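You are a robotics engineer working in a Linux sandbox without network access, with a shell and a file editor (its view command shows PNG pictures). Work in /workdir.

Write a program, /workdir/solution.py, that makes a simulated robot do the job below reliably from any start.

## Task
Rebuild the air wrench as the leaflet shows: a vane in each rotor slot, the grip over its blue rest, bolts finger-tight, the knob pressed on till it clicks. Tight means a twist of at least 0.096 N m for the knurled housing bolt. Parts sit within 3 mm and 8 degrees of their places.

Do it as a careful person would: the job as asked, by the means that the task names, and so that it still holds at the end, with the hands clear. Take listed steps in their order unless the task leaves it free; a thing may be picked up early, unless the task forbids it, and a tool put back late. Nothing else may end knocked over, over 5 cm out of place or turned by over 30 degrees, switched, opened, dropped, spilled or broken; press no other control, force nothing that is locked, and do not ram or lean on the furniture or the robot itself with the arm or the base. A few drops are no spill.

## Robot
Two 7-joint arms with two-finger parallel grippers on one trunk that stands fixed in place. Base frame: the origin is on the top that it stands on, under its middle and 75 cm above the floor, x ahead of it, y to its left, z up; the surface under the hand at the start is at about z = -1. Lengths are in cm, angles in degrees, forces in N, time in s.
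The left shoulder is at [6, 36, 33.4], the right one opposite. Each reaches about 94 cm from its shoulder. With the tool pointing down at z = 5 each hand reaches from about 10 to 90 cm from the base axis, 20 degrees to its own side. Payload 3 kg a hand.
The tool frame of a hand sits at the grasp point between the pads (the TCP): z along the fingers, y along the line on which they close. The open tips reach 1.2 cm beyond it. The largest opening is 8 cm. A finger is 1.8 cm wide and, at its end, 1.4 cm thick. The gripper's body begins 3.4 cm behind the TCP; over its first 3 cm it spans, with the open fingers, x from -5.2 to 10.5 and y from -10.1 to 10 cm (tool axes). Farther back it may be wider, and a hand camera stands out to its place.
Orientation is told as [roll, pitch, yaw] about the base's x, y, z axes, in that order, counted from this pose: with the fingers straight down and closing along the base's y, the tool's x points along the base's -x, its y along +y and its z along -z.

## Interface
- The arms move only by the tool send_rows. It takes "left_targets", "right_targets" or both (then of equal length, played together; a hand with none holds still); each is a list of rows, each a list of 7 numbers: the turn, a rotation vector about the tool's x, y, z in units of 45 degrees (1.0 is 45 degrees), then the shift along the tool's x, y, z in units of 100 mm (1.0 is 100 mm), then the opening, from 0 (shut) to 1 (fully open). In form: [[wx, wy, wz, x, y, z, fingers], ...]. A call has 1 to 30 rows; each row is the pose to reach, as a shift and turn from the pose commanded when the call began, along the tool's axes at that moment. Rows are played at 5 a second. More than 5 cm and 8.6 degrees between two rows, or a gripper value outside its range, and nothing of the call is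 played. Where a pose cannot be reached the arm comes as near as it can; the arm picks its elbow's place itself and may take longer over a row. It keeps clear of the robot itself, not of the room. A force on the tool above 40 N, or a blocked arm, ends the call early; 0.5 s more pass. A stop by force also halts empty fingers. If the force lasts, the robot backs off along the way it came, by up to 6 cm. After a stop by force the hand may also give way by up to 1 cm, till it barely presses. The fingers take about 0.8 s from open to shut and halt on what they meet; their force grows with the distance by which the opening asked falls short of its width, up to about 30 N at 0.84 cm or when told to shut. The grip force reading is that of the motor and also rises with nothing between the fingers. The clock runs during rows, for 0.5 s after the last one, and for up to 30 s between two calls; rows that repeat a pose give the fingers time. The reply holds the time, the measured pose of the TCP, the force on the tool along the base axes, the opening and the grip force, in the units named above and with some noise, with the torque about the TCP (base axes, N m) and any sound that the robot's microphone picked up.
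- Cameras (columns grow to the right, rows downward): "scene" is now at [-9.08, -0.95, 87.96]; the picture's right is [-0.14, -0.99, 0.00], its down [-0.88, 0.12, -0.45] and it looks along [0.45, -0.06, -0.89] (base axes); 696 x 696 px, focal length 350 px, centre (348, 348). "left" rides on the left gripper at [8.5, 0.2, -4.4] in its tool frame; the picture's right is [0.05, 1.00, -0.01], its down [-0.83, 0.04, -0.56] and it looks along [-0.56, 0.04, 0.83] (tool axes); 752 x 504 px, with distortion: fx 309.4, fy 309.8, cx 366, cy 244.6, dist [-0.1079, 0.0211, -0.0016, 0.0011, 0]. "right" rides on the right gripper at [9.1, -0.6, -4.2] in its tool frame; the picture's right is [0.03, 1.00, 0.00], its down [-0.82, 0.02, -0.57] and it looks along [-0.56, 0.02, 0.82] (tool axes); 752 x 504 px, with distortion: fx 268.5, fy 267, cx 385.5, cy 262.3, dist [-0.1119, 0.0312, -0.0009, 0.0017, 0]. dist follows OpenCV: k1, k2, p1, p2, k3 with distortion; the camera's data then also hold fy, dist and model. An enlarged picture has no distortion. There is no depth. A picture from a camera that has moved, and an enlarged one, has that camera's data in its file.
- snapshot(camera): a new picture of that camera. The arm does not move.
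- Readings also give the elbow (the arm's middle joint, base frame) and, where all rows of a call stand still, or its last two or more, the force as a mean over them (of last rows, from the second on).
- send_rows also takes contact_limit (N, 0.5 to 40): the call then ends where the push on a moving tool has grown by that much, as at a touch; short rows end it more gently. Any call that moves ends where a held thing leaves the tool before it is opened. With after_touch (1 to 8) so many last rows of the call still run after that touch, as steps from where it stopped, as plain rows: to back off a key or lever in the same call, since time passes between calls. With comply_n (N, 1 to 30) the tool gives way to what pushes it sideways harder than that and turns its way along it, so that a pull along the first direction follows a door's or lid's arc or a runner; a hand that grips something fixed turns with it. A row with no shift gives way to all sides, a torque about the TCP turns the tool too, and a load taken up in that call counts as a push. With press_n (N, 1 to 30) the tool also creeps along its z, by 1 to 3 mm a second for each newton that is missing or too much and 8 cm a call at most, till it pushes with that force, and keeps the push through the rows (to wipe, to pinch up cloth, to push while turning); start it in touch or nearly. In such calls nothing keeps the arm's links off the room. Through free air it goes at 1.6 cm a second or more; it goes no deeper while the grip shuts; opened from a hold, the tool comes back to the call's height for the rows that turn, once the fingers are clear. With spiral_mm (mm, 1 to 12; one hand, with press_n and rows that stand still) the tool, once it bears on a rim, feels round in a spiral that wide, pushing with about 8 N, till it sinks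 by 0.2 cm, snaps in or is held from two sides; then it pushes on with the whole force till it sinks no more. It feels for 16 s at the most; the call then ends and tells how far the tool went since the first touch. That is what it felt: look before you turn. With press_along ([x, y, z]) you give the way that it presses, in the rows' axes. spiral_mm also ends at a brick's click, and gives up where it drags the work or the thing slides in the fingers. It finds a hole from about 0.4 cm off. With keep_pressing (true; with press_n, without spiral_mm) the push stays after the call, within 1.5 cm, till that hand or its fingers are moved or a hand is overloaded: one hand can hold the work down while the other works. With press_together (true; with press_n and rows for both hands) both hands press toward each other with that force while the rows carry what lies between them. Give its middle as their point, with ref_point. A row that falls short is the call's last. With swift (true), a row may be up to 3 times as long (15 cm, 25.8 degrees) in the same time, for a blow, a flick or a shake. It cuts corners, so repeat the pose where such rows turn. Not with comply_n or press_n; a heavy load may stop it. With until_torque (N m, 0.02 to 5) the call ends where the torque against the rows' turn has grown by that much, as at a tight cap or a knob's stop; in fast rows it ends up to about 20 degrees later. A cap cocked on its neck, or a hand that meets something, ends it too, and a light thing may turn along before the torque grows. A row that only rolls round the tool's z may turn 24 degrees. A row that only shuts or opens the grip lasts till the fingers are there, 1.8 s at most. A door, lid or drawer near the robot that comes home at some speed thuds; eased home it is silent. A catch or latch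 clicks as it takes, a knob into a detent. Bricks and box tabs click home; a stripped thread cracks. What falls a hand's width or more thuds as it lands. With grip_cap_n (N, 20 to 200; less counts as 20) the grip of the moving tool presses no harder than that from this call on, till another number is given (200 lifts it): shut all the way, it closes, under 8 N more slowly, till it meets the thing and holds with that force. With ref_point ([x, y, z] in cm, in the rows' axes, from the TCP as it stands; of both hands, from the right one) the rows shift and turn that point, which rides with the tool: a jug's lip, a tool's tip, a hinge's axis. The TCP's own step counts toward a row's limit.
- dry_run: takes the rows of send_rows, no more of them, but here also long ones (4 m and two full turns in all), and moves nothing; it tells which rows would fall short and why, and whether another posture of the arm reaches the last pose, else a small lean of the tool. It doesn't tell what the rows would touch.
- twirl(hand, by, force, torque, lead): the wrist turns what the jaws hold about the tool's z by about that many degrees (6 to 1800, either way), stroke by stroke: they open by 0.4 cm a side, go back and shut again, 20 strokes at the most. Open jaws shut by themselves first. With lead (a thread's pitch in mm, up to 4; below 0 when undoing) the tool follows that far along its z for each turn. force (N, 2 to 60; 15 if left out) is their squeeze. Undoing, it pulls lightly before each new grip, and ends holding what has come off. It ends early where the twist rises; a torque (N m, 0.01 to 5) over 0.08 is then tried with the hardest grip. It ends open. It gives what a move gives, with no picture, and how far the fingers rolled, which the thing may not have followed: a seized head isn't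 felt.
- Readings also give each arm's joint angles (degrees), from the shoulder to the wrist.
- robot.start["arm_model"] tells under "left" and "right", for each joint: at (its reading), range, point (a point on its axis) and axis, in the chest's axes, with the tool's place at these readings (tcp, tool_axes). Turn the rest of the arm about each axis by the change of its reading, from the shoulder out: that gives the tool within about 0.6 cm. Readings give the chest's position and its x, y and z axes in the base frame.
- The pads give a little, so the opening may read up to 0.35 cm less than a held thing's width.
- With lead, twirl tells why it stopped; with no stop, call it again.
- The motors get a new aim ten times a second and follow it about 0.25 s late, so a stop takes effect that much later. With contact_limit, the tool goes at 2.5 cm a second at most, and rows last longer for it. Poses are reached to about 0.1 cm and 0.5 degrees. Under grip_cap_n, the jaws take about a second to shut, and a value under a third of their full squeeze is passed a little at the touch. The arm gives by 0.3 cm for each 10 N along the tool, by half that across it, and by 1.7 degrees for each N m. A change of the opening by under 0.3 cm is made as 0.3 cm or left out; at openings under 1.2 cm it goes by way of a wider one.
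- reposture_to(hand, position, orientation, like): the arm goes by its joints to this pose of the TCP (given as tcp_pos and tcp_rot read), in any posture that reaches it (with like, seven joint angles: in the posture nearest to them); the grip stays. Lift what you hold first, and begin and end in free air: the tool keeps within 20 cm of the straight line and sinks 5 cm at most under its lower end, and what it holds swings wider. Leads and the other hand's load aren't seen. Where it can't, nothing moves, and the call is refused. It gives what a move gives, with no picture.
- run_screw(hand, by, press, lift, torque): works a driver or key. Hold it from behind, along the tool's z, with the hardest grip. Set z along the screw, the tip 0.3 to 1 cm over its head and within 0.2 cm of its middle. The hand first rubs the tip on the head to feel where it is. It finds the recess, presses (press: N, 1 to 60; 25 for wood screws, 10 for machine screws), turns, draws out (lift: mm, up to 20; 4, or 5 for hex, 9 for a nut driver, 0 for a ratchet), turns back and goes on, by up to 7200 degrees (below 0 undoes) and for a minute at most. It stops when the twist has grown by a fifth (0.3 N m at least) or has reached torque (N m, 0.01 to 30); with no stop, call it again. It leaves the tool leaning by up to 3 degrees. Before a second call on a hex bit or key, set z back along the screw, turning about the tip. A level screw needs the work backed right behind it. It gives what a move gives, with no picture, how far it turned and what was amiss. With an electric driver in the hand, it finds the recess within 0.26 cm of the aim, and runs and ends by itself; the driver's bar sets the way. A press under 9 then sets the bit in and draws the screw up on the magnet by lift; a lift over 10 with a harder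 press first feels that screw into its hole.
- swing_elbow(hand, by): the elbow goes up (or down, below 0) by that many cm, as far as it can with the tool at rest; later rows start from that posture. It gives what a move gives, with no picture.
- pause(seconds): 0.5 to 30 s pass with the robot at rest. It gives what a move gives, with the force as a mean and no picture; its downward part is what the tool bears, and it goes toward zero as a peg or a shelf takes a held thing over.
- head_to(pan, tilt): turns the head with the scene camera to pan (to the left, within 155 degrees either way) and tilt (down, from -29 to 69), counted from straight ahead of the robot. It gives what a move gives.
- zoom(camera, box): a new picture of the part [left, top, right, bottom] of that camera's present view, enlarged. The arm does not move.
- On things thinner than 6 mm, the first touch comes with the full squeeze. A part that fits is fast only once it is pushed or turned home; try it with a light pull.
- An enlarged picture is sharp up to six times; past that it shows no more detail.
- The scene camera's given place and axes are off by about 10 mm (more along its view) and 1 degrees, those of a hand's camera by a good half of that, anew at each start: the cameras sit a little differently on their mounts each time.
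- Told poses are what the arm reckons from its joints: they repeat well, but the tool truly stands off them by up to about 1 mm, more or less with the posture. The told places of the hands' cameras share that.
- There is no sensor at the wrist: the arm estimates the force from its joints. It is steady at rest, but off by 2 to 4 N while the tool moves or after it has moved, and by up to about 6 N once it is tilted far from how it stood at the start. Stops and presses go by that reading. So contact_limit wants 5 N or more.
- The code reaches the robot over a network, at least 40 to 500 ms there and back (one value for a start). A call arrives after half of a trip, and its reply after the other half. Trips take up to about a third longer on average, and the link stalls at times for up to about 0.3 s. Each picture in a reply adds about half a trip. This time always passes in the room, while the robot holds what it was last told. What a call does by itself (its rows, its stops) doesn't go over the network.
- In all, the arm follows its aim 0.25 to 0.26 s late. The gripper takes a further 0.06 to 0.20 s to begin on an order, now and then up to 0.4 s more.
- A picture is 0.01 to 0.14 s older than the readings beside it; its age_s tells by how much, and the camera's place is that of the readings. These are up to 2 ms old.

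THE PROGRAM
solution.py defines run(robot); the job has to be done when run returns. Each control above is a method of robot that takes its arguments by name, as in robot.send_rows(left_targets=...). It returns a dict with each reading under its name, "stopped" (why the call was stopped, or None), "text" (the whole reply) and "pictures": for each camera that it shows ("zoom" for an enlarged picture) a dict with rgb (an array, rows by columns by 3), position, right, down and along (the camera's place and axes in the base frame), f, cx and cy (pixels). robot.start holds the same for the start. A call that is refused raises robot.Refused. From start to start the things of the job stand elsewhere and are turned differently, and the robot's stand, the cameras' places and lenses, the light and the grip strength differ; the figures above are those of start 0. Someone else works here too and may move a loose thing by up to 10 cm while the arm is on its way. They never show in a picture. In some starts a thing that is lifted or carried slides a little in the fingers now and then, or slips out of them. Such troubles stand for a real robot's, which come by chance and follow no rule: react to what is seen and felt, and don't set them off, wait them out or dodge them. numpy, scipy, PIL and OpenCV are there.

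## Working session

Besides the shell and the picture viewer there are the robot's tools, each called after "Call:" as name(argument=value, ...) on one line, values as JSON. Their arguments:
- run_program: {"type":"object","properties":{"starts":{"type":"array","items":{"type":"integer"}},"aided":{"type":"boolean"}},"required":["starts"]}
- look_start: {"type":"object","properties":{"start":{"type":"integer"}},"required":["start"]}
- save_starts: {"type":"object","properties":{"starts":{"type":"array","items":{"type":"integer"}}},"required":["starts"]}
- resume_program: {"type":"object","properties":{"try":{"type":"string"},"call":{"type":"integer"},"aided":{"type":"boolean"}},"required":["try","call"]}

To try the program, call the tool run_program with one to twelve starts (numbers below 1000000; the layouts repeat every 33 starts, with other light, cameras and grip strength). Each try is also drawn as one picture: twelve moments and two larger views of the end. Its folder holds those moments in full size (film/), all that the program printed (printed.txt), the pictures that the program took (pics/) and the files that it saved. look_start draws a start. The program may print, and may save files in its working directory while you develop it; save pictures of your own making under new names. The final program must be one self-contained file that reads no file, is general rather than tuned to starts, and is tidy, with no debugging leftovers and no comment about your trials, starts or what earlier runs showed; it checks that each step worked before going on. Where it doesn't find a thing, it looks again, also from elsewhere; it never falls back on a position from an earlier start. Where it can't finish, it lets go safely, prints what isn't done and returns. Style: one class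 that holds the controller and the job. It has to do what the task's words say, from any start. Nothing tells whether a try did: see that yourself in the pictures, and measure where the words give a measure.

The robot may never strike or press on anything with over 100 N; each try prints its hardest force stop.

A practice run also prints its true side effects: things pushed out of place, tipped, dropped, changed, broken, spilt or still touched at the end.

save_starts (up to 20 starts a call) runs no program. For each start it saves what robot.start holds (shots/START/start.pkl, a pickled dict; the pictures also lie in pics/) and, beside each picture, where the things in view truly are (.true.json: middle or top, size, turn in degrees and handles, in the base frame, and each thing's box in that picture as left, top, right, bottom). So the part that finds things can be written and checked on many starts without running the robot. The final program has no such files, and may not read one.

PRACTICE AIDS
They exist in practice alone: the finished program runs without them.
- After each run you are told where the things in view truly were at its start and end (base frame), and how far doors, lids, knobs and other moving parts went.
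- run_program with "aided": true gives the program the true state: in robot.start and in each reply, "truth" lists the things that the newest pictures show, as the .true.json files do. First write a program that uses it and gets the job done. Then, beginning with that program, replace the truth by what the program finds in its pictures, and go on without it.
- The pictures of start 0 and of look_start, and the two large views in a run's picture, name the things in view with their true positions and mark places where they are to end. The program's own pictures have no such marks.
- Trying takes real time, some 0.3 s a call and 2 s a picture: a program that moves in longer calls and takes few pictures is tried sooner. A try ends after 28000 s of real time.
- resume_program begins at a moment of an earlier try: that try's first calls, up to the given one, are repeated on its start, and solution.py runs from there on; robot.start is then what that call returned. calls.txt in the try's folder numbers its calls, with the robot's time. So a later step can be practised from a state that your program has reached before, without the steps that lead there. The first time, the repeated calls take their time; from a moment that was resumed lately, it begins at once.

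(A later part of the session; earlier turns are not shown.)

```bash
cd /workdir; wc -l src/*.py dev/hooks.py; cat src/a_geometry.py src/b_parts.py
```

```text
  174 src/a_geometry.py
  221 src/b_parts.py
  400 src/c_vision.py
  386 src/d_robot.py
  503 src/e_job.py
  105 dev/hooks.py
 1789 total
"""Rebuilds the air wrench in the order of its leaflet.

Every part is known by its shape. The shapes are found in the pictures by their edges, picked up
with a grip that suits both the bench and the seat, measured again in the hand by two cameras,
lowered by touch and looked at once more. Lengths are in cm, angles in degrees.
"""
from types import SimpleNamespace as Record

import cv2
import numpy as np
from numpy.linalg import inv, norm
from scipy.ndimage import gaussian_filter1d, maximum_filter1d
from scipy.optimize import least_squares
from scipy.spatial.transform import Rotation


# ---------------------------------------------------------------- poses

def pose(x=0.0, y=0.0, z=0.0, yaw=0.0, pitch=0.0, roll=0.0):
    T = np.eye(4)
    T[:3, :3] = Rotation.from_euler('xyz', [roll, pitch, yaw], degrees=True).as_matrix()
    T[:3, 3] = x, y, z
    return T


def twist(shift, turn):
    T = pose(*shift)
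    T[:3, :3] = Rotation.from_rotvec(np.radians(turn)).as_matrix()
    return T


def turn_of(T):
    return np.degrees(Rotation.from_matrix(T[..., :3, :3]).as_rotvec())


def yaw_of(T):
    return np.degrees(np.arctan2(T[..., 1, 0] - T[..., 0, 1], T[..., 0, 0] + T[..., 1, 1]))


def lean_of(T):
    return np.degrees(np.arccos(np.clip(T[..., 2, 2], -1, 1)))


def wrap(angle, period=360):
    return (angle + period / 2) % period - period / 2


def raised(T, height):
    T = T.copy()
    T[..., 2, 3] += height
    return T


def between(A, B, share):
    step = inv(A) @ B
    return A @ twist(share * step[:3, 3], share * turn_of(step))


def apply(T, points):
    points = np.asarray(points, float)
    if T.ndim == 2:
        return points @ T[:3, :3].T + T[:3, 3]
    return points @ T[:, :3, :3].transpose(0, 2, 1) + T[:, None, :3, 3]


def miss(T, goal, point):
    """How far sideways a point that rides on T is from where it would be at the goal; turns count too."""
    off = T @ inv(goal)
    return max(norm((apply(off, point) - point)[:2]), norm(turn_of(off)) / 14)


def alike(A, B):
    return abs(A - B)[:3, :3].max() < 0.35 and norm((A - B)[:3, 3]) < 10


def unit(v):
    return v / (norm(v, axis=-1, keepdims=True) + 1e-12)


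def polar(radius, angle):
    return radius * np.cos(np.radians(angle)), radius * np.sin(np.radians(angle))


# ---------------------------------------------------------------- shapes
# A shape tells which points lie in it and lists its edges as rows of point, direction and
# radius. A row with a radius lies on an axis and stands for the outline of the drum around it.

def circle(radius, z, at=(0, 0)):
    x, y = polar(1, np.linspace(0, 360, int(20 + 18 * radius), endpoint=False))
    return np.c_[at[0] + radius * x, at[1] + radius * y, z + 0 * x, -y, x, 0 * x, 0 * x]


def line(a, b, radius=0.0, spacing=0.35):
    a, b = np.array(a, float), np.array(b, float)
    count = int(1.5 + norm(b - a) / spacing)
    points = a + (np.arange(count)[:, None] + 0.5) / count * (b - a)
    return np.c_[points, np.tile([*unit(b - a), radius], (count, 1))]


def lathe(*profile, at=(0, 0)):
    """A turned shape, from (radius, z) pairs that run upward."""
    radii, heights = np.array(profile, float).T
    edges = [circle(r, z, at) for r, z in profile]
    for (r, low), (r_next, high) in zip(profile, profile[1:]):
        if r == r_next:
            edges += [line((*at, low), (*at, high), side * r, 0.15) for side in (-1, 1)]

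    def has(P):
        return (P[:, 0] - at[0]) ** 2 + (P[:, 1] - at[1]) ** 2 < np.interp(P[:, 2], heights, radii, 0, 0) ** 2
    return Record(has=has, edges=np.vstack(edges))


def prism(outline, low, high, frame=np.eye(4), spacing=0.35):
    outline = np.array(outline, float)
    corner, grain = outline.min(0) - 0.1, np.ptp(outline, axis=0).max() / 1500
    stencil = np.zeros(((outline.max(0) + 0.1 - corner) / grain).astype(int)[::-1], np.uint8)
    cv2.fillPoly(stencil, [((outline - corner) / grain).astype(np.int32)], 1)
    edges = np.vstack([line(*ends, spacing=spacing) for a, b in zip(outline, np.roll(outline, -1, 0))
                       for ends in (((*a, low), (*b, low)), ((*a, high), (*b, high)), ((*a, low), (*a, high)))])
    edges[:, :6] = np.c_[apply(frame, edges[:, :3]), edges[:, 3:6] @ frame[:3, :3].T]

    def has(P):
        P = apply(inv(frame), P)
        u, v = np.clip((P[:, :2] - corner) / grain, 0, np.array(stencil.shape[::-1]) - 1).astype(int).T
        return (stencil[v, u] > 0) & (P[:, 2] >= low) & (P[:, 2] <= high)
    return Record(has=has, edges=edges)


def box(x0, x1, y0, y1, z0, z1, spacing=0.35):
    return prism([(x0, y0), (x1, y0), (x1, y1), (x0, y1)], z0, z1, spacing=spacing)


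def solid(add=(), cut=(), paint=(), rough=()):
    """Joins shapes. Painted lines count as edges; rough shapes take up room but give no edges."""
    corners = np.vstack([s.edges[:, :3] for s in (*add, *rough)])
    low, high = corners.min(0) - 0.2, corners.max(0) + 0.2

    def has(points):
        inside = ((points > low) & (points < high)).all(-1)
        P = points[inside]
        filled = np.any([s.has(P) for s in (*add, *rough)], 0)
        for s in cut:
            filled &= ~s.has(P)
        inside[inside] = filled
        return inside

    edges = np.vstack([np.zeros((0, 7))] + [s.edges for s in (*add, *cut)])
    a = unit(np.cross(edges[:, 3:6], (0.31, 0.17, 0.93)))
    b = np.cross(edges[:, 3:6], a)
    x, y = polar(0.02, np.arange(0, 360, 10)[:, None, None])
    filled = has(edges[:, :3] + x * a + y * b).mean(0)
    sharp = (filled > 0.1) & (filled < 0.92) & (abs(filled - 0.5) > 0.07)
    grid = np.stack(np.meshgrid(*(np.arange(p, q, 0.17) for p, q in zip(low, high))), -1)
    full = has(grid)
    skin = full & ~np.all([np.roll(full, s, axis) for s in (-1, 1) for axis in range(3)], 0)
    return Record(has=has, edges=np.vstack([edges[sharp | (edges[:, 6] != 0)], *paint]),
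                  skin=np.vstack([grid[skin], edges[sharp, :3]]))


def seen_edges(shape, T, eye, hiders=(), every=1):
    """The edge points of a shape at T that can be seen from the eye, with their directions."""
    edges = shape.edges[::every]
    own_eye = apply(inv(T), eye)
    out = unit(np.cross(edges[:, 3:6], own_eye - edges[:, :3])) * np.sign(edges[:, 6:])
    P = edges[:, :3] + abs(edges[:, 6:]) * out
    seen = (edges[:, 6] == 0) | (shape.has(P - 0.02 * out) & ~shape.has(P + 0.02 * out))
    steps = np.r_[0.04, 0.08, np.arange(0.13, 2, 0.1), np.arange(2, 13, 0.25)][:, None, None]
    seen &= ~shape.has(P + steps * unit(own_eye - P)).any(0)
    P, directions = apply(T, P[seen]), edges[seen, 3:6] @ T[:3, :3].T
    for other in hiders:
        Q, other_eye = apply(inv(other.pose), P), apply(inv(other.pose), eye)
        seen = ~other.kind.shape.has(Q + steps[4:] * unit(other_eye - Q)).any(0)
        P, directions = P[seen], directions[seen]
    return P, directions


# ---------------------------------------------------------------- the parts

def chamfered(radius, low, high, chamfer, at=(0, 0)):
    ends = radius - chamfer
    return lathe((ends, low), (radius, low + abs(chamfer)), (radius, high - abs(chamfer)), (ends, high), at=at)


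def drum(radius, low, high, at=(0, 0)):
    return lathe((radius, low), (radius, high), at=at)


def ring(radius, z):
    return circle(radius, z)[::2, :3]


def lying(radius, length):
    return pose(-length / 2, 0, radius, pitch=90)


def kind(name, shape, colours, period=0, rests=(), roughness=0.0):
    """period: the turn after which the part looks the same again, 0 if it is round."""
    return Record(name=name, shape=shape, colours=colours, period=period, rests=[np.eye(4), *rests],
                  roughness=roughness, height=shape.skin[:, 2].max())


PIN_AT = (2.42, 0)
BOLTS_AT = [polar(3.555, a) for a in (0, 120, 240)]
LOBES = [polar(4.25 if abs(a) < 5 else 3.41, a + third)
         for third in (0, 120, 240) for a in (-4.4, 4.4, 22.2, 41, 60, 79, 97.8)]
SLOTTED = [apply(pose(yaw=a), (x, y, 0))[:2] for a in range(0, 360, 60)
           for x, y in [(1.984, -0.25), (0.862, -0.25), (0.862, 0.25), (1.984, 0.25), polar(2, 22), polar(2, 38)]]
BLADE = [(0.4, 0), (0.5, 0.1), (0.5, 4.2), (0.4, 4.3), (-0.4, 4.3), (-0.5, 4.2), (-0.5, 0.1), (-0.4, 0)]
NOSE_HEIGHT = 6.07
PLATE_HEIGHT = 0.8
HOLDER_HEIGHT = 3.1

NOSE = kind('nose', solid(
    [prism(LOBES, -1.1, 0)],
    [drum(2.85, -0.3, 0), drum(1.42, -1.1, -0.3), drum(0.7, -4, -1.1), drum(0.207, -1.1, -0.3, PIN_AT),
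     *(drum(0.29, -1.1, 0, at) for at in BOLTS_AT)],
    rough=[drum(2.6, -5.3, -1.1), box(-14.6, 5.2, -5.2, 5.2, -6.07, -5.2), box(-2.5, 2.5, -4.3, 4.3, -5.3, -2.5),
           box(-13.2, -10.8, -1.7, 1.7, -5.3, 2), *(drum(0.7, -5.3, -4.8, (x, y)) for x in (-13.4, 4) for y in (-4, 4))]),
    dict(steel=ring(2.2, -0.3), blue=[(x, y, -5.3) for x in (-9.5, -8, -6.5) for y in (-3.5, 0, 3.5)]), period=360)
NOSE.rests = [pose(z=NOSE_HEIGHT)]

PIN = kind('pin', solid([chamfered(0.2, 0, 6.6, 0.1)]), {}, rests=[lying(0.2, 6.6)])
BEARING = kind('bearing', solid([chamfered(1.4, 0, 0.8, 0.083)], [chamfered(0.6, 0, 0.8, -0.083)],
                                paint=[circle(0.87, 0.81), circle(1.136, 0.81)]),
               dict(red=ring(1, 0.8), steel=ring(0.3, 0.8)))
FRONT = kind('front plate', solid([drum(2.8, 0, 0.8)], [drum(0.636, 0, 0.8), drum(0.22, 0, 0.8, PIN_AT)]),
             dict(yellow=ring(1.8, 0.8)), period=360)
ROTOR = kind('rotor', solid([prism(SLOTTED, 2.15, 6.45, spacing=0.25), chamfered(0.585, 0, 8.05, 0.18)]),
             dict(steel=ring(1.5, 6.45)), period=60, rests=[lying(2, 8.05) @ pose(yaw=a) for a in (0, 30)])
CYLINDER = kind('cylinder', solid([drum(2.8, 0, 4.4)], [drum(2.27, 0, 4.4, (-0.22, 0)), drum(0.224, 0, 4.4, PIN_AT)]),
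                dict(dark=ring(1.5, 4.4)), period=360, rests=[lying(2.8, 4.4)])
VANE = kind('vane', solid([prism(BLADE, -0.125, 0.125, pose(roll=90), spacing=0.16)]),
            dict(red=[(x, 0, z) for x in (-0.25, 0, 0.25) for z in (3.6, 4, 4.25)]), period=180,
            rests=[pose(0, 2.15, 0.125, roll=90)])
REAR = kind('rear plate', solid(
    [drum(2.8, 0, 0.8), drum(1.85, 0.8, 1.6)],
    [lathe((1.42, 0.8), (1.42, 1.5), (1.52, 1.6)), drum(0.636, 0, 0.8), drum(0.221, 0, 0.8, PIN_AT)]),
    dict(steel=ring(2.3, 0.8)), period=360)
HOUSING = kind('housing', solid(
    [prism(LOBES, 0, 6.6)], [drum(2.83, 0, 6.6), *(drum(0.275, 0, 6.6, at) for at in BOLTS_AT)],
    rough=[box(-6.3, -3.3, -1.5, 1.5, 1, 5.8), box(-14, -6.3, -1.6, 1.6, 1.9, 5.4), box(-16.6, -14, -0.7, 0.7, 2.9, 4.3)]),
    dict(teal=ring(3.1, 6.6), dark=[(x, 0, 4.2) for x in (-8, -9.5, -11, -12.5)]), period=360)
HOUSING.rests = [pose(z=0.3, pitch=-5)]
COVER = kind('cover', solid(
    [prism(LOBES, 0, 0.6), lathe((1.3, 0.6), (1.3, 1.5), (1.2, 1.6)), lathe((0.4, 1.6), (0.4, 2.45), (0.285, 2.6))],
    [drum(0.289, 0, 0.6, at) for at in BOLTS_AT]), dict(dark=ring(2.6, 0.6)), period=120)
BOLT = kind('bolt', solid([chamfered(0.24, 0, 8.1, 0.1), lathe((0.67, 8), (0.67, 9.69), (0.56, 9.8))]), {},
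            rests=[pose(-4.9, 0, 0.24, pitch=87)], roughness=0.15)
KNOB = kind('knob', solid([lathe((1.173, 0), (1.173, 1.43), (1.03, 1.6))]), dict(red=[*ring(0.7, 1.6), *ring(0.2, 1.6)]),
            rests=[lying(1.2, 1.6)], roughness=0.2)
VANE.rests[0] = pose(z=0.55)
THIN = PIN, BOLT, VANE
KEYED = FRONT, REAR, CYLINDER, ROTOR

BASE_PLATES = kind('base plates', solid(
    rough=[box(-4, 15.9, y, y + 20, -1, 0.1) for y in (-46, 26)],
    paint=[line((15.9, 26 * side, 0), (x, y * side, 0)) for side in (-1, 1) for x, y in ((0, 26), (15.9, 40))]), {})


# ---------------------------------------------------------------- the hands and their grips
# A hand's frame has z up the wrist, the fingers closing along y and the camera on the side of -x.

TOOL_AXES = np.array([-1, 1, -1])
FINGER = kind('finger', solid(rough=[prism([(0, -1.2), (1.45, -1.2), (1.6, 0.6), (2.7, 2.6), (2.7, 3.4), (0, 3.4)],
                                           -0.92, 0.92, pose(yaw=90, roll=90))]), {})
PALM = kind('palm', solid(rough=[
    prism([(-2, 3.4), (2, 3.4), (3.2, 6.4), (3.2, 10.5), (-3.2, 10.5), (-3.2, 6.4)], -10.3, 10.3, pose(roll=90)),
    box(2, 5.3, -1.8, 1.8, 3.9, 10)]), {})


def thinned(points, grain):
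    """One point for each cell of that size: the lowest."""
    points = points[np.argsort(points[:, 2])]
    return points[np.unique((points / grain).round(), axis=0, return_index=True)[1]]


def lattice(xs, ys, zs):
    return np.stack(np.meshgrid(xs, ys, zs), -1).reshape(-1, 3)


FINGER_POINTS = np.array([(x, y, z) for x in np.linspace(-0.9, 0.9, 7) for z in np.arange(-1.2, 3.4, 0.4)
                          for y in np.linspace(0, np.interp(z, (-1.2, 0.6, 2.6), (1.45, 1.6, 2.7)), 6)])
PALM_POINTS = np.vstack([thinned(PALM.shape.skin[PALM.shape.skin[:, 2] < 9.5], 0.6),
                         *(lattice(np.arange(x, -7, 0.6), np.arange(-3, 3.1, 0.6), z) for x, z in ((-11, 3.4), (-11.8, 6), (-11.8, 9))),
                         *(circle(5.8, z)[::4, :3] for z in range(10, 34, 3))])
SLIDES = sorted(lattice((0, -0.6, 0.6), (0, -0.6, 0.6, -1.2, 1.2, -1.8), np.arange(-45, 46, 9)),
                key=lambda slide: norm(slide / (0.7, 0.9, 14)))


def finger_points(gap):
    one = FINGER_POINTS + (0, gap / 2, 0)
    return np.vstack([one, one * (1, -1, 1)])


def grip(at, width, bite, yaws=None, cost=0.0):
    """A pinch about a point of the part, which lies `bite` above the fingertips."""
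    return Record(at=at, width=width, bite=bite, yaws=yaws, cost=cost, opening=max(width + 0.9, 1.4))


def handling(kind, drop, rim, *grips):
    """drop: from how high over its seat the part may be let go. rim: how far off its axis it may be pressed."""
    kind.drop, kind.rim, kind.grips = drop, rim, grips


handling(PIN, 0.3, 0, grip((0, 0, 4.6), 0.4, 1.0), grip((0, 0, 5.95), 0.4, 0.75, cost=1), grip((0, 0, 4), 0.4, -0.1, cost=6))
handling(BEARING, 0.66, 0, grip((0, 0, 0.62), 2.8, 0.17))
handling(FRONT, 0.7, 1.4, grip((0, 0, 0.55), 5.6, 0.25))
handling(ROTOR, 0.3, 0, grip((0, 0, 5.6), 4, 0.8), grip((0, 0, 7.5), 1.17, 0.7, cost=0.5),
         grip((0, 0, 4.3), 4, 0.8, cost=0.5), grip((0, 0, 1.0), 1.17, 0.7, cost=1))
handling(CYLINDER, 0.3, 2.6, grip((0, 0, 3.6), 5.6, 0.8))
handling(VANE, 2.8, 0.4, *(grip((x, 0, 3.85), 0.25, 0.45, (0, 180)) for x in (-0.4, 0.4)),
         grip((0, 0, 3.6), 1, -0.15, (90, 270), cost=6))
handling(REAR, 0.3, 1.6, grip((0, 0, 1.27), 3.7, 0.33), grip((0, 0, 0.52), 5.6, 0.28, cost=0.3))
handling(HOUSING, 1.3, 3.2, grip((-4.9, 0, 4.4), 3, 0.9, (180,)), grip((-4.9, 0, 4.4), 3, 0.9, (0,), cost=5),
         grip((-3.05, 0, 6.3), 0.72, 0.33, (90, 270), cost=3))
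handling(COVER, 0.1, 0, grip((0, 0, 1.25), 2.6, 0.38), grip((0, 0, 2.2), 0.8, 0.35, cost=1.5))
handling(BOLT, 0.5, 0, grip((0, 0, 9.0), 1.38, 0.7))
handling(KNOB, 0.7, 0, grip((0, 0, 1.0), 2.35, 0.6))


def holds(part, finely=False):
    """Ways in which a hand fits on the part from above: for each grip, poses of the hand in the part's frame."""
    level = 0 if lean_of(part.pose) < 20 else np.degrees(np.arctan2(part.pose[2, 1], part.pose[2, 0]))
    tilts = range(-115, 116, 5) if finely else (0, 10, -10, 20, -20, 30, -30, 45, -45, 55, -55, 70, -70, 90, -90, 110, -110)
    for g in part.kind.grips:
        bulk = np.vstack([finger_points(g.width + 0.3), PALM_POINTS[::3] - (0, 0, 0.3)])
        turned = np.array([pose(*g.at, yaw) for yaw in g.yaws or level + np.arange(0, 360, 5 if finely else 10)])
        tilted = [pose(pitch=tilt) @ pose(aside - 0.4 * np.sign(tilt) * (g.bite < 0.42 and abs(tilt) < 60), 0, 1.2 - g.bite)
                  for tilt in tilts for aside in ((0, -0.3, 0.3) if finely else (0,))]
        poses = (turned[:, None] @ tilted).reshape(-1, 4, 4)
        yield g, np.array([T for T in poses[upright(part.pose @ poses)] if not part.kind.shape.has(apply(T, bulk)).any()]).reshape(-1, 4, 4)


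def upright(poses):
    return (lean_of(poses) < 57) & (abs(poses[:, 2, 1]) < 0.3)


def squared(held, g):
    """How a part comes to lie in the hand as the flat pads close on it."""
    across = held[:3, :3] @ pose(yaw=g.yaws[0])[:3, 1] if g.yaws else unit((0, 1, 0) - held[1, 2] * held[:3, 2])
    pinch = apply(held, g.at)
    return twist(pinch * (1, 0, 1), np.degrees(np.cross(across, (0, np.sign(across[1]), 0)))) @ pose(*-pinch) @ held


def standoff(grasp):
    return raised(grasp @ pose(z=4), 2)


def wrist_state(hand, H):
    """How far the wrist is from the shoulder, how far it is bent back, and the yaw that the last joint has in mid-range."""
    up = H[..., :3, 2]
    flange = H[..., :3, 3] + 21 * up - hand.shoulder
    wrist = flange - 8.8 * unit(flange - (flange * up).sum(-1, keepdims=True) * up)
    span = norm(wrist, axis=-1)
    forearm = np.arccos(np.minimum((span ** 2 + 476) / (78.6 * span), 1)) - np.arcsin(wrist[..., 2] / span)
    bend = np.degrees(forearm - np.arcsin((up * unit(flange * (1, 1, 0))).sum(-1))) - 78
    return span, bend, np.degrees(np.arctan2(flange[..., 1], flange[..., 0])) - 45 * hand.side


def strain(hand, H):
    """How awkward poses are for an arm; infinite where they are out of its reach."""
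    span, bend, easy_yaw = wrist_state(hand, H)
    swing = abs(wrap(yaw_of(H) - easy_yaw))
    cost = (swing / 135) ** 4 + (span - np.clip(span, 28, 64)) ** 2 / 25 + (lean_of(H) / 28) ** 2 + np.clip(bend - 10, 0, 45) ** 2 / 300
    room = norm((H[..., :3, 3] + 24 * H[..., :3, 2] - hand.shoulder * (1, -1, 1))[..., :2], axis=-1)
    cost += np.maximum(27 - room, 0) / 3
    return np.where((span > 22.3) & (span < 70.5) & (swing < 156) & (room > 14), cost, np.inf)


# ---------------------------------------------------------------- heights over the bench

MAP_CORNER, MAP_CELL, MAP_SIZE = np.array([-20, -90]), 0.15, (720, 1200)
MARGINS = 0, 0.4, 0.9, 1.6
WALL = 99


def map_cells(points):
    cells = np.clip((points[..., :2] - MAP_CORNER) / MAP_CELL, 0, np.array(MAP_SIZE) - 1).astype(int)
    return cells[..., 0], cells[..., 1]


def stamp(heights, points):
    np.maximum.at(heights, map_cells(points), points[:, 2])


def shortfall(heights, poses, points):
    """By how much each pose has to rise before all its points are above the map."""
    P = apply(poses, points)
    return (heights[map_cells(P)] - P[..., 2]).max(-1)


def hand_shortfalls(relief, poses, gap):
    """The same for a whole hand: with no margin to the sides, a small one and a wide one."""
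    return np.array([np.maximum(shortfall(relief[k], poses, finger_points(gap)),
                                shortfall(relief[k + 1], poses, PALM_POINTS) + 0.2 + 0.3 * k) for k in range(3)])
```

```bash
cd /workdir; cat src/c_vision.py
```

```text
# ---------------------------------------------------------------- pictures
# A view stands at told.pose @ mount.pose: where the robot says, mended by the calibration.

def make_view(rgb, f, centre, told, mount):
    pixels = rgb[::5, ::5].reshape(-1, 3) + 6.0
    grey = np.median(pixels[np.argsort(np.ptp(pixels, axis=1) / pixels.max(1))[:len(pixels) * 2 // 3]], 0)
    return Record(rgb=rgb, tone=20 * np.sqrt(rgb.astype(np.float32) + 8), f=f, centre=np.array(centre),
                  told=Record(pose=told), mount=mount, grey=grey)


def camera_pose(picture):
    T = pose(*picture['position'])
    T[:3, :3] = Rotation.from_matrix(np.array([picture[k] for k in ('right', 'down', 'along')]).T).as_matrix()
    return T


def eye_of(view):
    return view.told.pose @ view.mount.pose


def project(view, points):
    q = apply(inv(eye_of(view)), points)
    return view.f * q[..., :2] / np.maximum(q[..., 2:], 0.1) + view.centre


def on_plane(view, pixels, z):
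    C = eye_of(view)
    rays = np.c_[(pixels - view.centre) / view.f, np.ones(len(pixels))] @ C[:3, :3].T
    return C[:3, 3] + rays * (z - C[2, 3]) / rays[:, 2:]


def sample(image, pixels, how=cv2.INTER_LINEAR):
    return cv2.remap(image, pixels.astype(np.float32), None, how)


def stitch(tiles, f=1500):
    spans = np.array([(np.array([[0, 0], t.rgb.shape[1::-1]]) - t.centre) / t.f for t in tiles]) * f
    centre = -spans.min((0, 1))
    size = tuple(int(n) - 2 for n in spans.max((0, 1)) + centre)
    total = weight = 0
    for t in tiles:
        warp = np.c_[np.eye(2) * f / t.f, centre - t.centre * f / t.f]
        fade = np.outer(*(np.bartlett(n + 2)[1:-1] for n in t.rgb.shape[:2])).astype(np.float32)
        total = total + cv2.warpAffine(t.rgb * fade[..., None], warp, size)
        weight = weight + cv2.warpAffine(fade, warp, size)
    rgb = (total / (weight[..., None] + 1e-12)).round().astype(np.uint8)
    return make_view(rgb, f, centre, tiles[0].told.pose, tiles[0].mount)


def is_colour(rgb, grey, name):
    """Which pixels have the named colour, judged against the grey of the bench."""
    hue, saturation, value = cv2.split(cv2.cvtColor(((rgb + 6.0) / grey).astype(np.float32), cv2.COLOR_RGB2HSV))
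    if name == 'dark':
        return (value < 0.72) & (saturation < 0.4)
    if name == 'steel':
        return saturation < 0.3
    usual, spread = dict(red=(7, 23), yellow=(43, 21), wood=(38, 30), teal=(186, 22), blue=(214, 22))[name]
    return (abs(wrap(hue - usual)) < spread) & (saturation > (0.17 if name == 'wood' else 0.27))


def colour_share(views, kind, T):
    shares = [is_colour(sample(view.rgb, project(view, apply(T, points))[None]), view.grey, name).mean()
              for view in views for name, points in kind.colours.items()]
    return float(np.mean(shares or 1))


def edge_profiles(view, P, directions, reach, by_colour):
    """Looks across each model edge and rates the picture's edges that lie within reach of it."""
    C = eye_of(view)
    uv = project(view, P)
    inside = ((uv > 4) & (uv < np.array(view.rgb.shape[1::-1]) - 5)).all(1)
    if inside.sum() < 3:
        return None
    P, uv = P[inside], uv[inside]
    scale = view.f / ((P - C[:3, 3]) @ C[:3, 2])
    along = (project(view, P + 0.01 * directions[inside]) - uv) / 0.01
    length = np.minimum(norm(along, axis=1) / scale, 1)
    along = unit(along)
    across = along[:, ::-1] * (-1, 1)
    span = max(reach * scale.mean(), 2.0)
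    step = max(0.25, span / 60)
    offsets = np.arange(-span - 7, span + 7, step)
    pixels = uv[:, None] + across[:, None] * offsets[:, None]
    strips = np.array([sample(view.tone, pixels + k * along[:, None], cv2.INTER_CUBIC) for k in range(-2, 3)])
    if by_colour:
        grey = unit(np.sqrt(view.grey))
        strips = 0.7 * (strips - (strips @ grey)[..., None] * grey)
    sharp, soft = (norm(gaussian_filter1d(strips.mean(0), blur / step, axis=1, order=1, mode='nearest'), axis=2) / step
                   for blur in (0.9, 3))
    slope = 1.6 * np.maximum(sharp - soft, 0)
    askew = norm(gaussian_filter1d(strips[3:].sum(0) - strips[:2].sum(0), 0.9 / step, axis=1), axis=2) / 6
    rating = slope ** 2 / (slope ** 2 + 12 * askew ** 2 + 9)
    rating[:, 1:-1] *= (sharp[:, 1:-1] > sharp[:, :-2]) & (sharp[:, 1:-1] >= sharp[:, 2:])
    rating[:, abs(offsets) > span + 3] = 0
    best = np.argsort(-rating, axis=1)[:, :8]
    pull = np.c_[across, -(across * (uv - view.centre)).sum(1) / view.f] * scale[:, None] @ C[:3, :3].T
    return Record(points=P, pull=pull, offsets=offsets[best], rating=np.take_along_axis(rating, best, 1),
                  length=length, span=np.full(len(P), span))


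def loose(owner, shift, turn, about=None):
    """Lets fit() move a pose by about this much, along and about the axes of a given frame."""
    spread = np.r_[np.broadcast_to(shift, 3), np.broadcast_to(turn, 3)] + 1e-5
    return Record(owner=owner, spread=spread, frame=np.eye(4) if about is None else inv(owner.pose) @ about)


def fit(views, parts, freedoms, reach, hiders=()):
    """Moves the freed poses until the parts' edges lie on the pictures' edges.

    Leaves with each part its support: the share of its edges that is borne out, in all and by each picture.
    """
    stiffness = np.concatenate([f.spread for f in freedoms]) ** -2.0
    moved = np.zeros(len(stiffness))
    edges = {}
    for span in [*np.geomspace(reach, 0.03, max(2, int(np.log2(reach / 0.03)) + 1)), 0.03]:
        strips, rows, owners = [], [], []
        for part in parts:
            part.support, part.supports = 0.0, np.zeros(len(views))
        for number, view in enumerate(views):
            C = eye_of(view)
            for index, part in enumerate(parts):
                if (id(view), index) not in edges or any(f.owner is part for f in freedoms):
                    others = [h for h in hiders if h is not part]
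                    edges[id(view), index] = seen_edges(part.kind.shape, part.pose, C[:3, 3], others)
                P, directions = edges[id(view), index]
                bare = P[:, 2] > part.buried
                strip = edge_profiles(view, P[bare], directions[bare], max(span, part.kind.roughness),
                                      by_colour=part.kind is VANE and span > 0.11)
                if strip is None:
                    continue
                J = np.zeros((len(strip.points), len(stiffness)))
                for k, f in enumerate(freedoms):
                    if any(f.owner is o for o in (part, view.told, view.mount)):
                        W = (C if f.owner is view.mount else f.owner.pose) @ f.frame
                        lever = np.radians(np.cross(strip.points - W[:3, 3], strip.pull))
                        sign = 1 if f.owner is part else -1
                        J[:, 6 * k:6 * k + 6] = sign * np.c_[strip.pull @ W[:3, :3], lever @ W[:3, :3]]
                strips.append(strip)
                rows.append(J)
                owners.append(np.full(len(J), index * len(views) + number))
        if not strips:
            return
        J, owners = np.vstack(rows), np.concatenate(owners)
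        offsets, rating, length, spans = (np.concatenate([getattr(s, k) for s in strips])
                                          for k in ('offsets', 'rating', 'length', 'span'))
        step = np.zeros(len(stiffness))
        for narrowing in np.geomspace(0.7, 0.17, 20):
            width = np.maximum(spans * narrowing, 0.8)
            gaps = offsets - (J @ step)[:, None]
            odds = rating * np.exp(-0.5 * (gaps / width[:, None]) ** 2)
            total = odds.sum(1)
            weight = length * total / (total + 0.3) / (1 + width ** 2)
            gaps = (odds * gaps).sum(1) / (total + 1e-9)
            step += np.linalg.solve(J.T @ (J * weight[:, None]) + np.diag(stiffness),
                                    J.T @ (weight * gaps) - stiffness * (moved + step))
        moved += step
        for f, s in zip(freedoms, step.reshape(-1, 6)):
            f.owner.pose = f.owner.pose @ f.frame @ twist(s[:3], s[3:]) @ inv(f.frame)
        borne, shown = (np.bincount(owners, w, len(parts) * len(views)).reshape(len(parts), -1)
                        for w in (length * odds.max(1), length))
        for part, some, all_ in zip(parts, borne, shown):
            part.support, part.supports = some.sum() / (all_.sum() + 3), some / (all_ + 3)


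def best_fit(views, part, starts, freedom, hiders):
    """Fits a part from several starts, and from more of them the less the pictures bear it out."""
    best = 0.0, part.pose
    for count, part.pose in enumerate(starts):
        fit(views, [part], [freedom], 0.4, hiders)
        best = max(best, (part.support + 0.05 * (count == 0), part.pose), key=lambda b: b[0])
        if count >= 4 and best[0] > 0.5 - 0.003 * count:
            break
    part.pose = best[1]
    fit(views, [part], [freedom], 0.1, hiders)
    if part.kind in KEYED and lean_of(part.pose) < 45:
        best = part.support, part.pose
        find_turn(views, part)
        fit(views, [part], [freedom], 0.1, hiders)
        part.support, part.pose = max(best, (part.support - 0.005, part.pose), key=lambda b: b[0])


def find_turn(views, part):
    """Turns a round part about its axis to where its holes or slots show."""
    P, directions = seen_edges(part.kind.shape, np.eye(4), np.array([0, 0, 60.0]))
    telling = abs((unit(P * (1, 1, 0)) * directions).sum(1)) > 0.3
    telling &= P[:, 2] > P[telling, 2].max() - 0.05
    turns = np.array([part.pose @ pose(yaw=a) for a in np.arange(-part.kind.period / 2, part.kind.period / 2, 0.5)])
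    P, Q = apply(turns, P[telling]), apply(turns, P[telling] + 0.01 * directions[telling])
    score = 0
    for view in views:
        uv = project(view, P)
        across = unit(project(view, Q) - uv)[..., ::-1] * (-1, 1)
        across *= max(1.0, 0.04 * view.f / norm(eye_of(view)[:3, 3] - part.pose[:3, 3]))
        tone = cv2.GaussianBlur(view.tone, (0, 0), 1)
        contrast = norm(sample(tone, uv + across) - sample(tone, uv - across), axis=2)
        score = score + (contrast / (contrast + 15)).mean(1)
    part.pose = turns[np.argmax(score)]


def edge_rays(view, mask, z, cell):
    """The rays to the edges within a mask, and the planes through the eye in which those edges lie."""
    C = eye_of(view)
    zoom = min(1.0, 1.3 * (C[2, 3] - z) / view.f / cell)
    tone = cv2.GaussianBlur(cv2.resize(view.tone, None, fx=zoom, fy=zoom, interpolation=cv2.INTER_AREA), (0, 0), 0.7)
    gx, gy = (cv2.Scharr(tone, cv2.CV_32F, *order).astype(np.int16) for order in ((1, 0), (0, 1)))
    mask = cv2.resize(mask.astype(np.uint8), tone.shape[1::-1], interpolation=cv2.INTER_NEAREST)
    v, u = np.nonzero(cv2.Canny(gx, gy, 90, 170, L2gradient=True) * mask)
    channel = np.hypot(gx[v, u], gy[v, u]).argmax(1)
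    across = unit(np.c_[gx[v, u, channel], gy[v, u, channel]].astype(float))
    xy = ((np.c_[u, v] + 0.5) / zoom - 0.5 - view.centre) / view.f
    planes = (unit(np.c_[across, -(across * xy).sum(1)]) @ C[:3, :3].T).astype(np.float32)
    rays = np.c_[xy, np.ones(len(xy))] @ C[:3, :3].T
    return Record(eye=C[:3, 3], planes=planes, slopes=rays[:, :2] / np.minimum(rays[:, 2:], -0.2))


def vote(views, masks, kind, poses, cell, buried):
    """Lets the edges within the masks vote for where on the bench each of the poses may stand."""
    z = poses[0][2, 3]
    sights = [edge_rays(view, mask, z, cell) for view, mask in zip(views, masks)]
    ground = np.vstack([s.eye[:2] + s.slopes * (z - s.eye[2]) for s in sights])
    if len(ground) < 10:
        return []
    corner = ground.min(0) - 15
    size = ((ground.max(0) + 15 - corner) / cell).astype(int)
    found = []
    for T in poses:
        T, tally = pose(*-T[:2, 3]) @ T, 0
        for s in sights:
            eye = s.eye - (*np.median(ground, 0), 0)
            P, directions = seen_edges(kind.shape, T, eye, every=1 + len(kind.shape.edges) // 300)
            P, directions = P[P[:, 2] > buried], directions[P[:, 2] > buried]
            slant = norm(np.cross(directions, unit(eye - P)), axis=1)
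            i, j = np.nonzero(abs(s.planes @ (directions / slant[:, None]).T.astype(np.float32)) < 0.16)
            cells = ((s.eye[:2] + s.slopes[i] * (P[j, 2:] - s.eye[2]) - P[j, :2] - corner) / cell).astype(int)
            on_grid = ((cells >= 0) & (cells < size)).all(1)
            tally = tally + np.bincount(np.ravel_multi_index(cells[on_grid].T, size), slant[j[on_grid]] / slant.sum(), size.prod())
        tally = cv2.GaussianBlur(tally.reshape(size).astype(np.float32), (5, 5), 0.8)
        for _ in range(min(3 + 250 // len(poses), 60)):
            _, score, _, (b, a) = cv2.minMaxLoc(tally)
            found.append((score, pose(*(corner + cell * np.array([a + 0.5, b + 0.5]))) @ T))
            cv2.circle(tally, (b, a), int(0.8 / cell), 0, -1)
    return sorted(found, key=lambda f: -f[0])


def make_part(kind, T):
    return Record(kind=kind, pose=T, buried=-np.inf, support=0.0, score=0.0)


def middle(part):
    return apply(part.pose, (0, 0, part.kind.height / 2))


def skin(part):
    return apply(part.pose, part.kind.shape.skin)


def surroundings(part):
    """Points around what shows of a part."""
    points = apply(part.pose, part.kind.shape.edges[:, :3])
    return (thinned(points[points[:, 2] > part.buried], 0.5)[:, None] + ring(1.2, 0)).reshape(-1, 3)


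def settle_on_bench(views, part, reach, play=0.05):
    """Fits a part that rests on the bench, or in a holder on it."""
    lean = 6 if part.kind is HOUSING else 3 if part.kind in THIN or lean_of(part.pose) > 45 else 0.5
    frame = pose(*middle(part))
    spread = (1, 1, 0.2 if part.kind is HOUSING else play), (lean, lean, 10)
    fit(views, [part], [loose(part, *spread, frame)], reach)
    if part.kind in KEYED:
        if lean_of(part.pose) < 45:
            find_turn(views, part)
        else:
            fit(views, [part], [loose(part, 0.05, (0.5, 0.5, 20))], 0.4)
        fit(views, [part], [loose(part, *spread, frame)], 0.15)


def all_turns(kind, rests, bench):
    poses = []
    for rest in rests:
        if lean_of(rest) > 45:
            yaws = range(0, 360, 4 if kind in THIN else 6)
        elif kind in (FRONT, REAR, CYLINDER):
            yaws = range(0, 360, 45 if kind is CYLINDER else 360)
        else:
            yaws = range(0, kind.period or 1, 12 if kind in (VANE, ROTOR) else 6)
        poses += [pose(z=bench, yaw=a) @ rest for a in yaws]
    return poses


def search(views, masks, kind, poses, cell, tries, buried=-np.inf, play=0.05):
    """The likeliest places of a kind of part within the masks, the best first."""
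    seeds, found = [], []
    for _, T in vote(views, masks, kind, poses, cell, buried):
        if any(norm(T[:3, 3] - S[:3, 3]) < 0.6 and norm(T[:3, 2] - S[:3, 2]) < 0.3
               and (kind not in (NOSE, HOUSING, VANE) or norm(T[:3, 0] - S[:3, 0]) < 0.5) for S in seeds):
            continue
        if colour_share(views, kind, T) > 0.3:
            seeds.append(T)
        if len(seeds) == tries:
            break
    for T in seeds:
        part = make_part(kind, T)
        part.buried = buried
        settle_on_bench(views, part, max(2 * cell, 0.25), play)
        part.score = part.supports.prod() ** (1 / len(views)) * colour_share(views, kind, part.pose)
        found.append(part)
    distinct = []
    for part in sorted(found, key=lambda p: -p.score):
        if all(norm(middle(part) - middle(other)) > 1.5 for other in distinct):
            distinct.append(part)
    return distinct


def patch(view, points):
    """The part of a picture that the hull of the points covers."""
    mask = np.zeros(view.rgb.shape[:2], np.uint8)
    cv2.fillConvexPoly(mask, cv2.convexHull(np.clip(project(view, points), -9e3, 9e3).astype(np.int32)), 1)
    return mask > 0


def outline(view, points, margin=0.25):
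    """The part of a picture that a close swarm of points covers."""
    mask = np.zeros(view.rgb.shape[:2], np.uint8)
    u, v = np.clip(project(view, points), 0, np.array(mask.shape[::-1]) - 1).T
    mask[v.astype(int), u.astype(int)] = 1
    return grow(mask, margin * view.f / norm(eye_of(view)[:3, 3] - points.mean(0))) > 0


def grow(image, radius):
    size = 2 * int(round(radius)) + 1
    return cv2.dilate(image, cv2.getStructuringElement(cv2.MORPH_ELLIPSE, (size, size)))


def find_parts(views, masks, wanted, bench, holder_yaw=None):
    """Finds the wanted kinds, the plainest first, so that their edges cannot mislead later on."""
    found = []
    per_cm = views[0].f / (eye_of(views[0])[2, 3] - bench)
    reds = [grow(is_colour(view.rgb, view.grey, 'red').astype(np.uint8), 0.4 * per_cm) > 0 for view in views]
    for kind in (HOUSING, COVER, CYLINDER, FRONT, REAR, BEARING, KNOB, ROTOR, VANE, BOLT, PIN):
        count = sum(k is kind for k in wanted)
        for rests in (kind.rests[:1], kind.rests[1:]):
            if not count or not rests or (holder_yaw is not None and lean_of(rests[0]) > 45):
                continue
            zones = [mask & red for mask, red in zip(masks, reds)] if kind in (VANE, KNOB, BEARING) else masks
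            buried = bench + HOLDER_HEIGHT if kind in THIN and lean_of(rests[0]) < 45 else -np.inf
            poses, tries = all_turns(kind, rests, bench), 8 + 3 * count
            if kind is VANE and holder_yaw is not None:
                poses = [T for T in poses if abs(wrap(yaw_of(T) - holder_yaw, 180)) > 75]
            for part in search(views, zones, kind, poses, max(0.08, 2 / per_cm), tries, buried)[:count]:
                if part.score > (0.24 if len(views) > 1 else 0.29):
                    found.append(part)
                    masks = [mask & ~outline(view, skin(part)) for view, mask in zip(views, masks)]
                    count -= 1
    return found


def odd_spots(view, mask, bench, before=None):
    """Places on the bench where the mask holds the most sharp edges, or the most that an earlier picture lacks."""
    now, then = (norm(cv2.GaussianBlur(v.tone, (0, 0), 1) - cv2.GaussianBlur(v.tone, (0, 0), 3), axis=2) for v in (view, before or view))
    if before:
        now -= grow(cv2.resize(then, now.shape[::-1]), 2)
    busy, pixels = cv2.GaussianBlur(np.clip(now - 8, 0, 10) * mask, (0, 0), 20), []
    for _ in range(4):
        pixels.append(cv2.minMaxLoc(busy)[3])
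        cv2.circle(busy, pixels[-1], 100, 0, -1)
    return list(on_plane(view, np.array(pixels), bench))


def find_leaflet(view, bench):
    """The corners of the standing leaflet, from the long bright edge on which it stands."""
    x, y = np.meshgrid(np.arange(-16, 14, 0.2), np.arange(-55, 55, 0.25), indexing='ij')
    light = cv2.GaussianBlur(view.tone.mean(2), (0, 0), 1.5)
    best = 0, None
    for yaw in np.arange(-30, 30, 0.4):
        T = pose(54, 0, bench, yaw)
        flat = sample(light, project(view, apply(T, np.stack([x, y, 0 * x], -1))))
        rise = np.minimum(flat[3:-1], flat[4:]) - flat[:-4]
        rise = np.where(rise > 14, np.minimum(rise, 60), -250)
        total = np.cumsum(rise, 1)
        run = total - np.minimum.accumulate(total, 1)
        row, end = np.unravel_index(run.argmax(), run.shape)
        start = total[row, :end + 1].argmin()
        if 30 < y[0, end] - y[0, start] < 55 and run[row, end] > best[0]:
            best = run[row, end], apply(T, [(x[row, 0] + back, side, up) for back, up in ((-0.5, 0), (10.3, 30), (22, 0))
                                            for side in (y[0, start] - 1, y[0, end] + 1)])
    return best[1]


def find_wood(view, mask, bench):
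    """Points that cover the wooden holders: as high over each spot as their outline allows."""
    wood = cv2.morphologyEx((is_colour(cv2.blur(view.rgb, (3, 3)), view.grey, 'wood') & mask).astype(np.uint8),
                            cv2.MORPH_OPEN, np.ones((3, 3)))
    wood = cv2.morphologyEx(wood, cv2.MORPH_CLOSE, np.ones((21, 21)))
    wood = cv2.morphologyEx(wood, cv2.MORPH_OPEN, np.ones((17, 17)))
    grid = np.stack(np.meshgrid(np.arange(0, 70, 0.15), np.arange(-60, 60, 0.15), bench), -1)[:, :, 0]
    levels = np.linspace(0.7, HOLDER_HEIGHT, 5)
    filled = np.cumprod([sample(wood, project(view, grid + (0, 0, z))) for z in levels], 0).sum(0).astype(int)
    return grid[filled > 0] + np.outer(levels[np.minimum(filled[filled > 0], 4)], (0, 0, 1))
```

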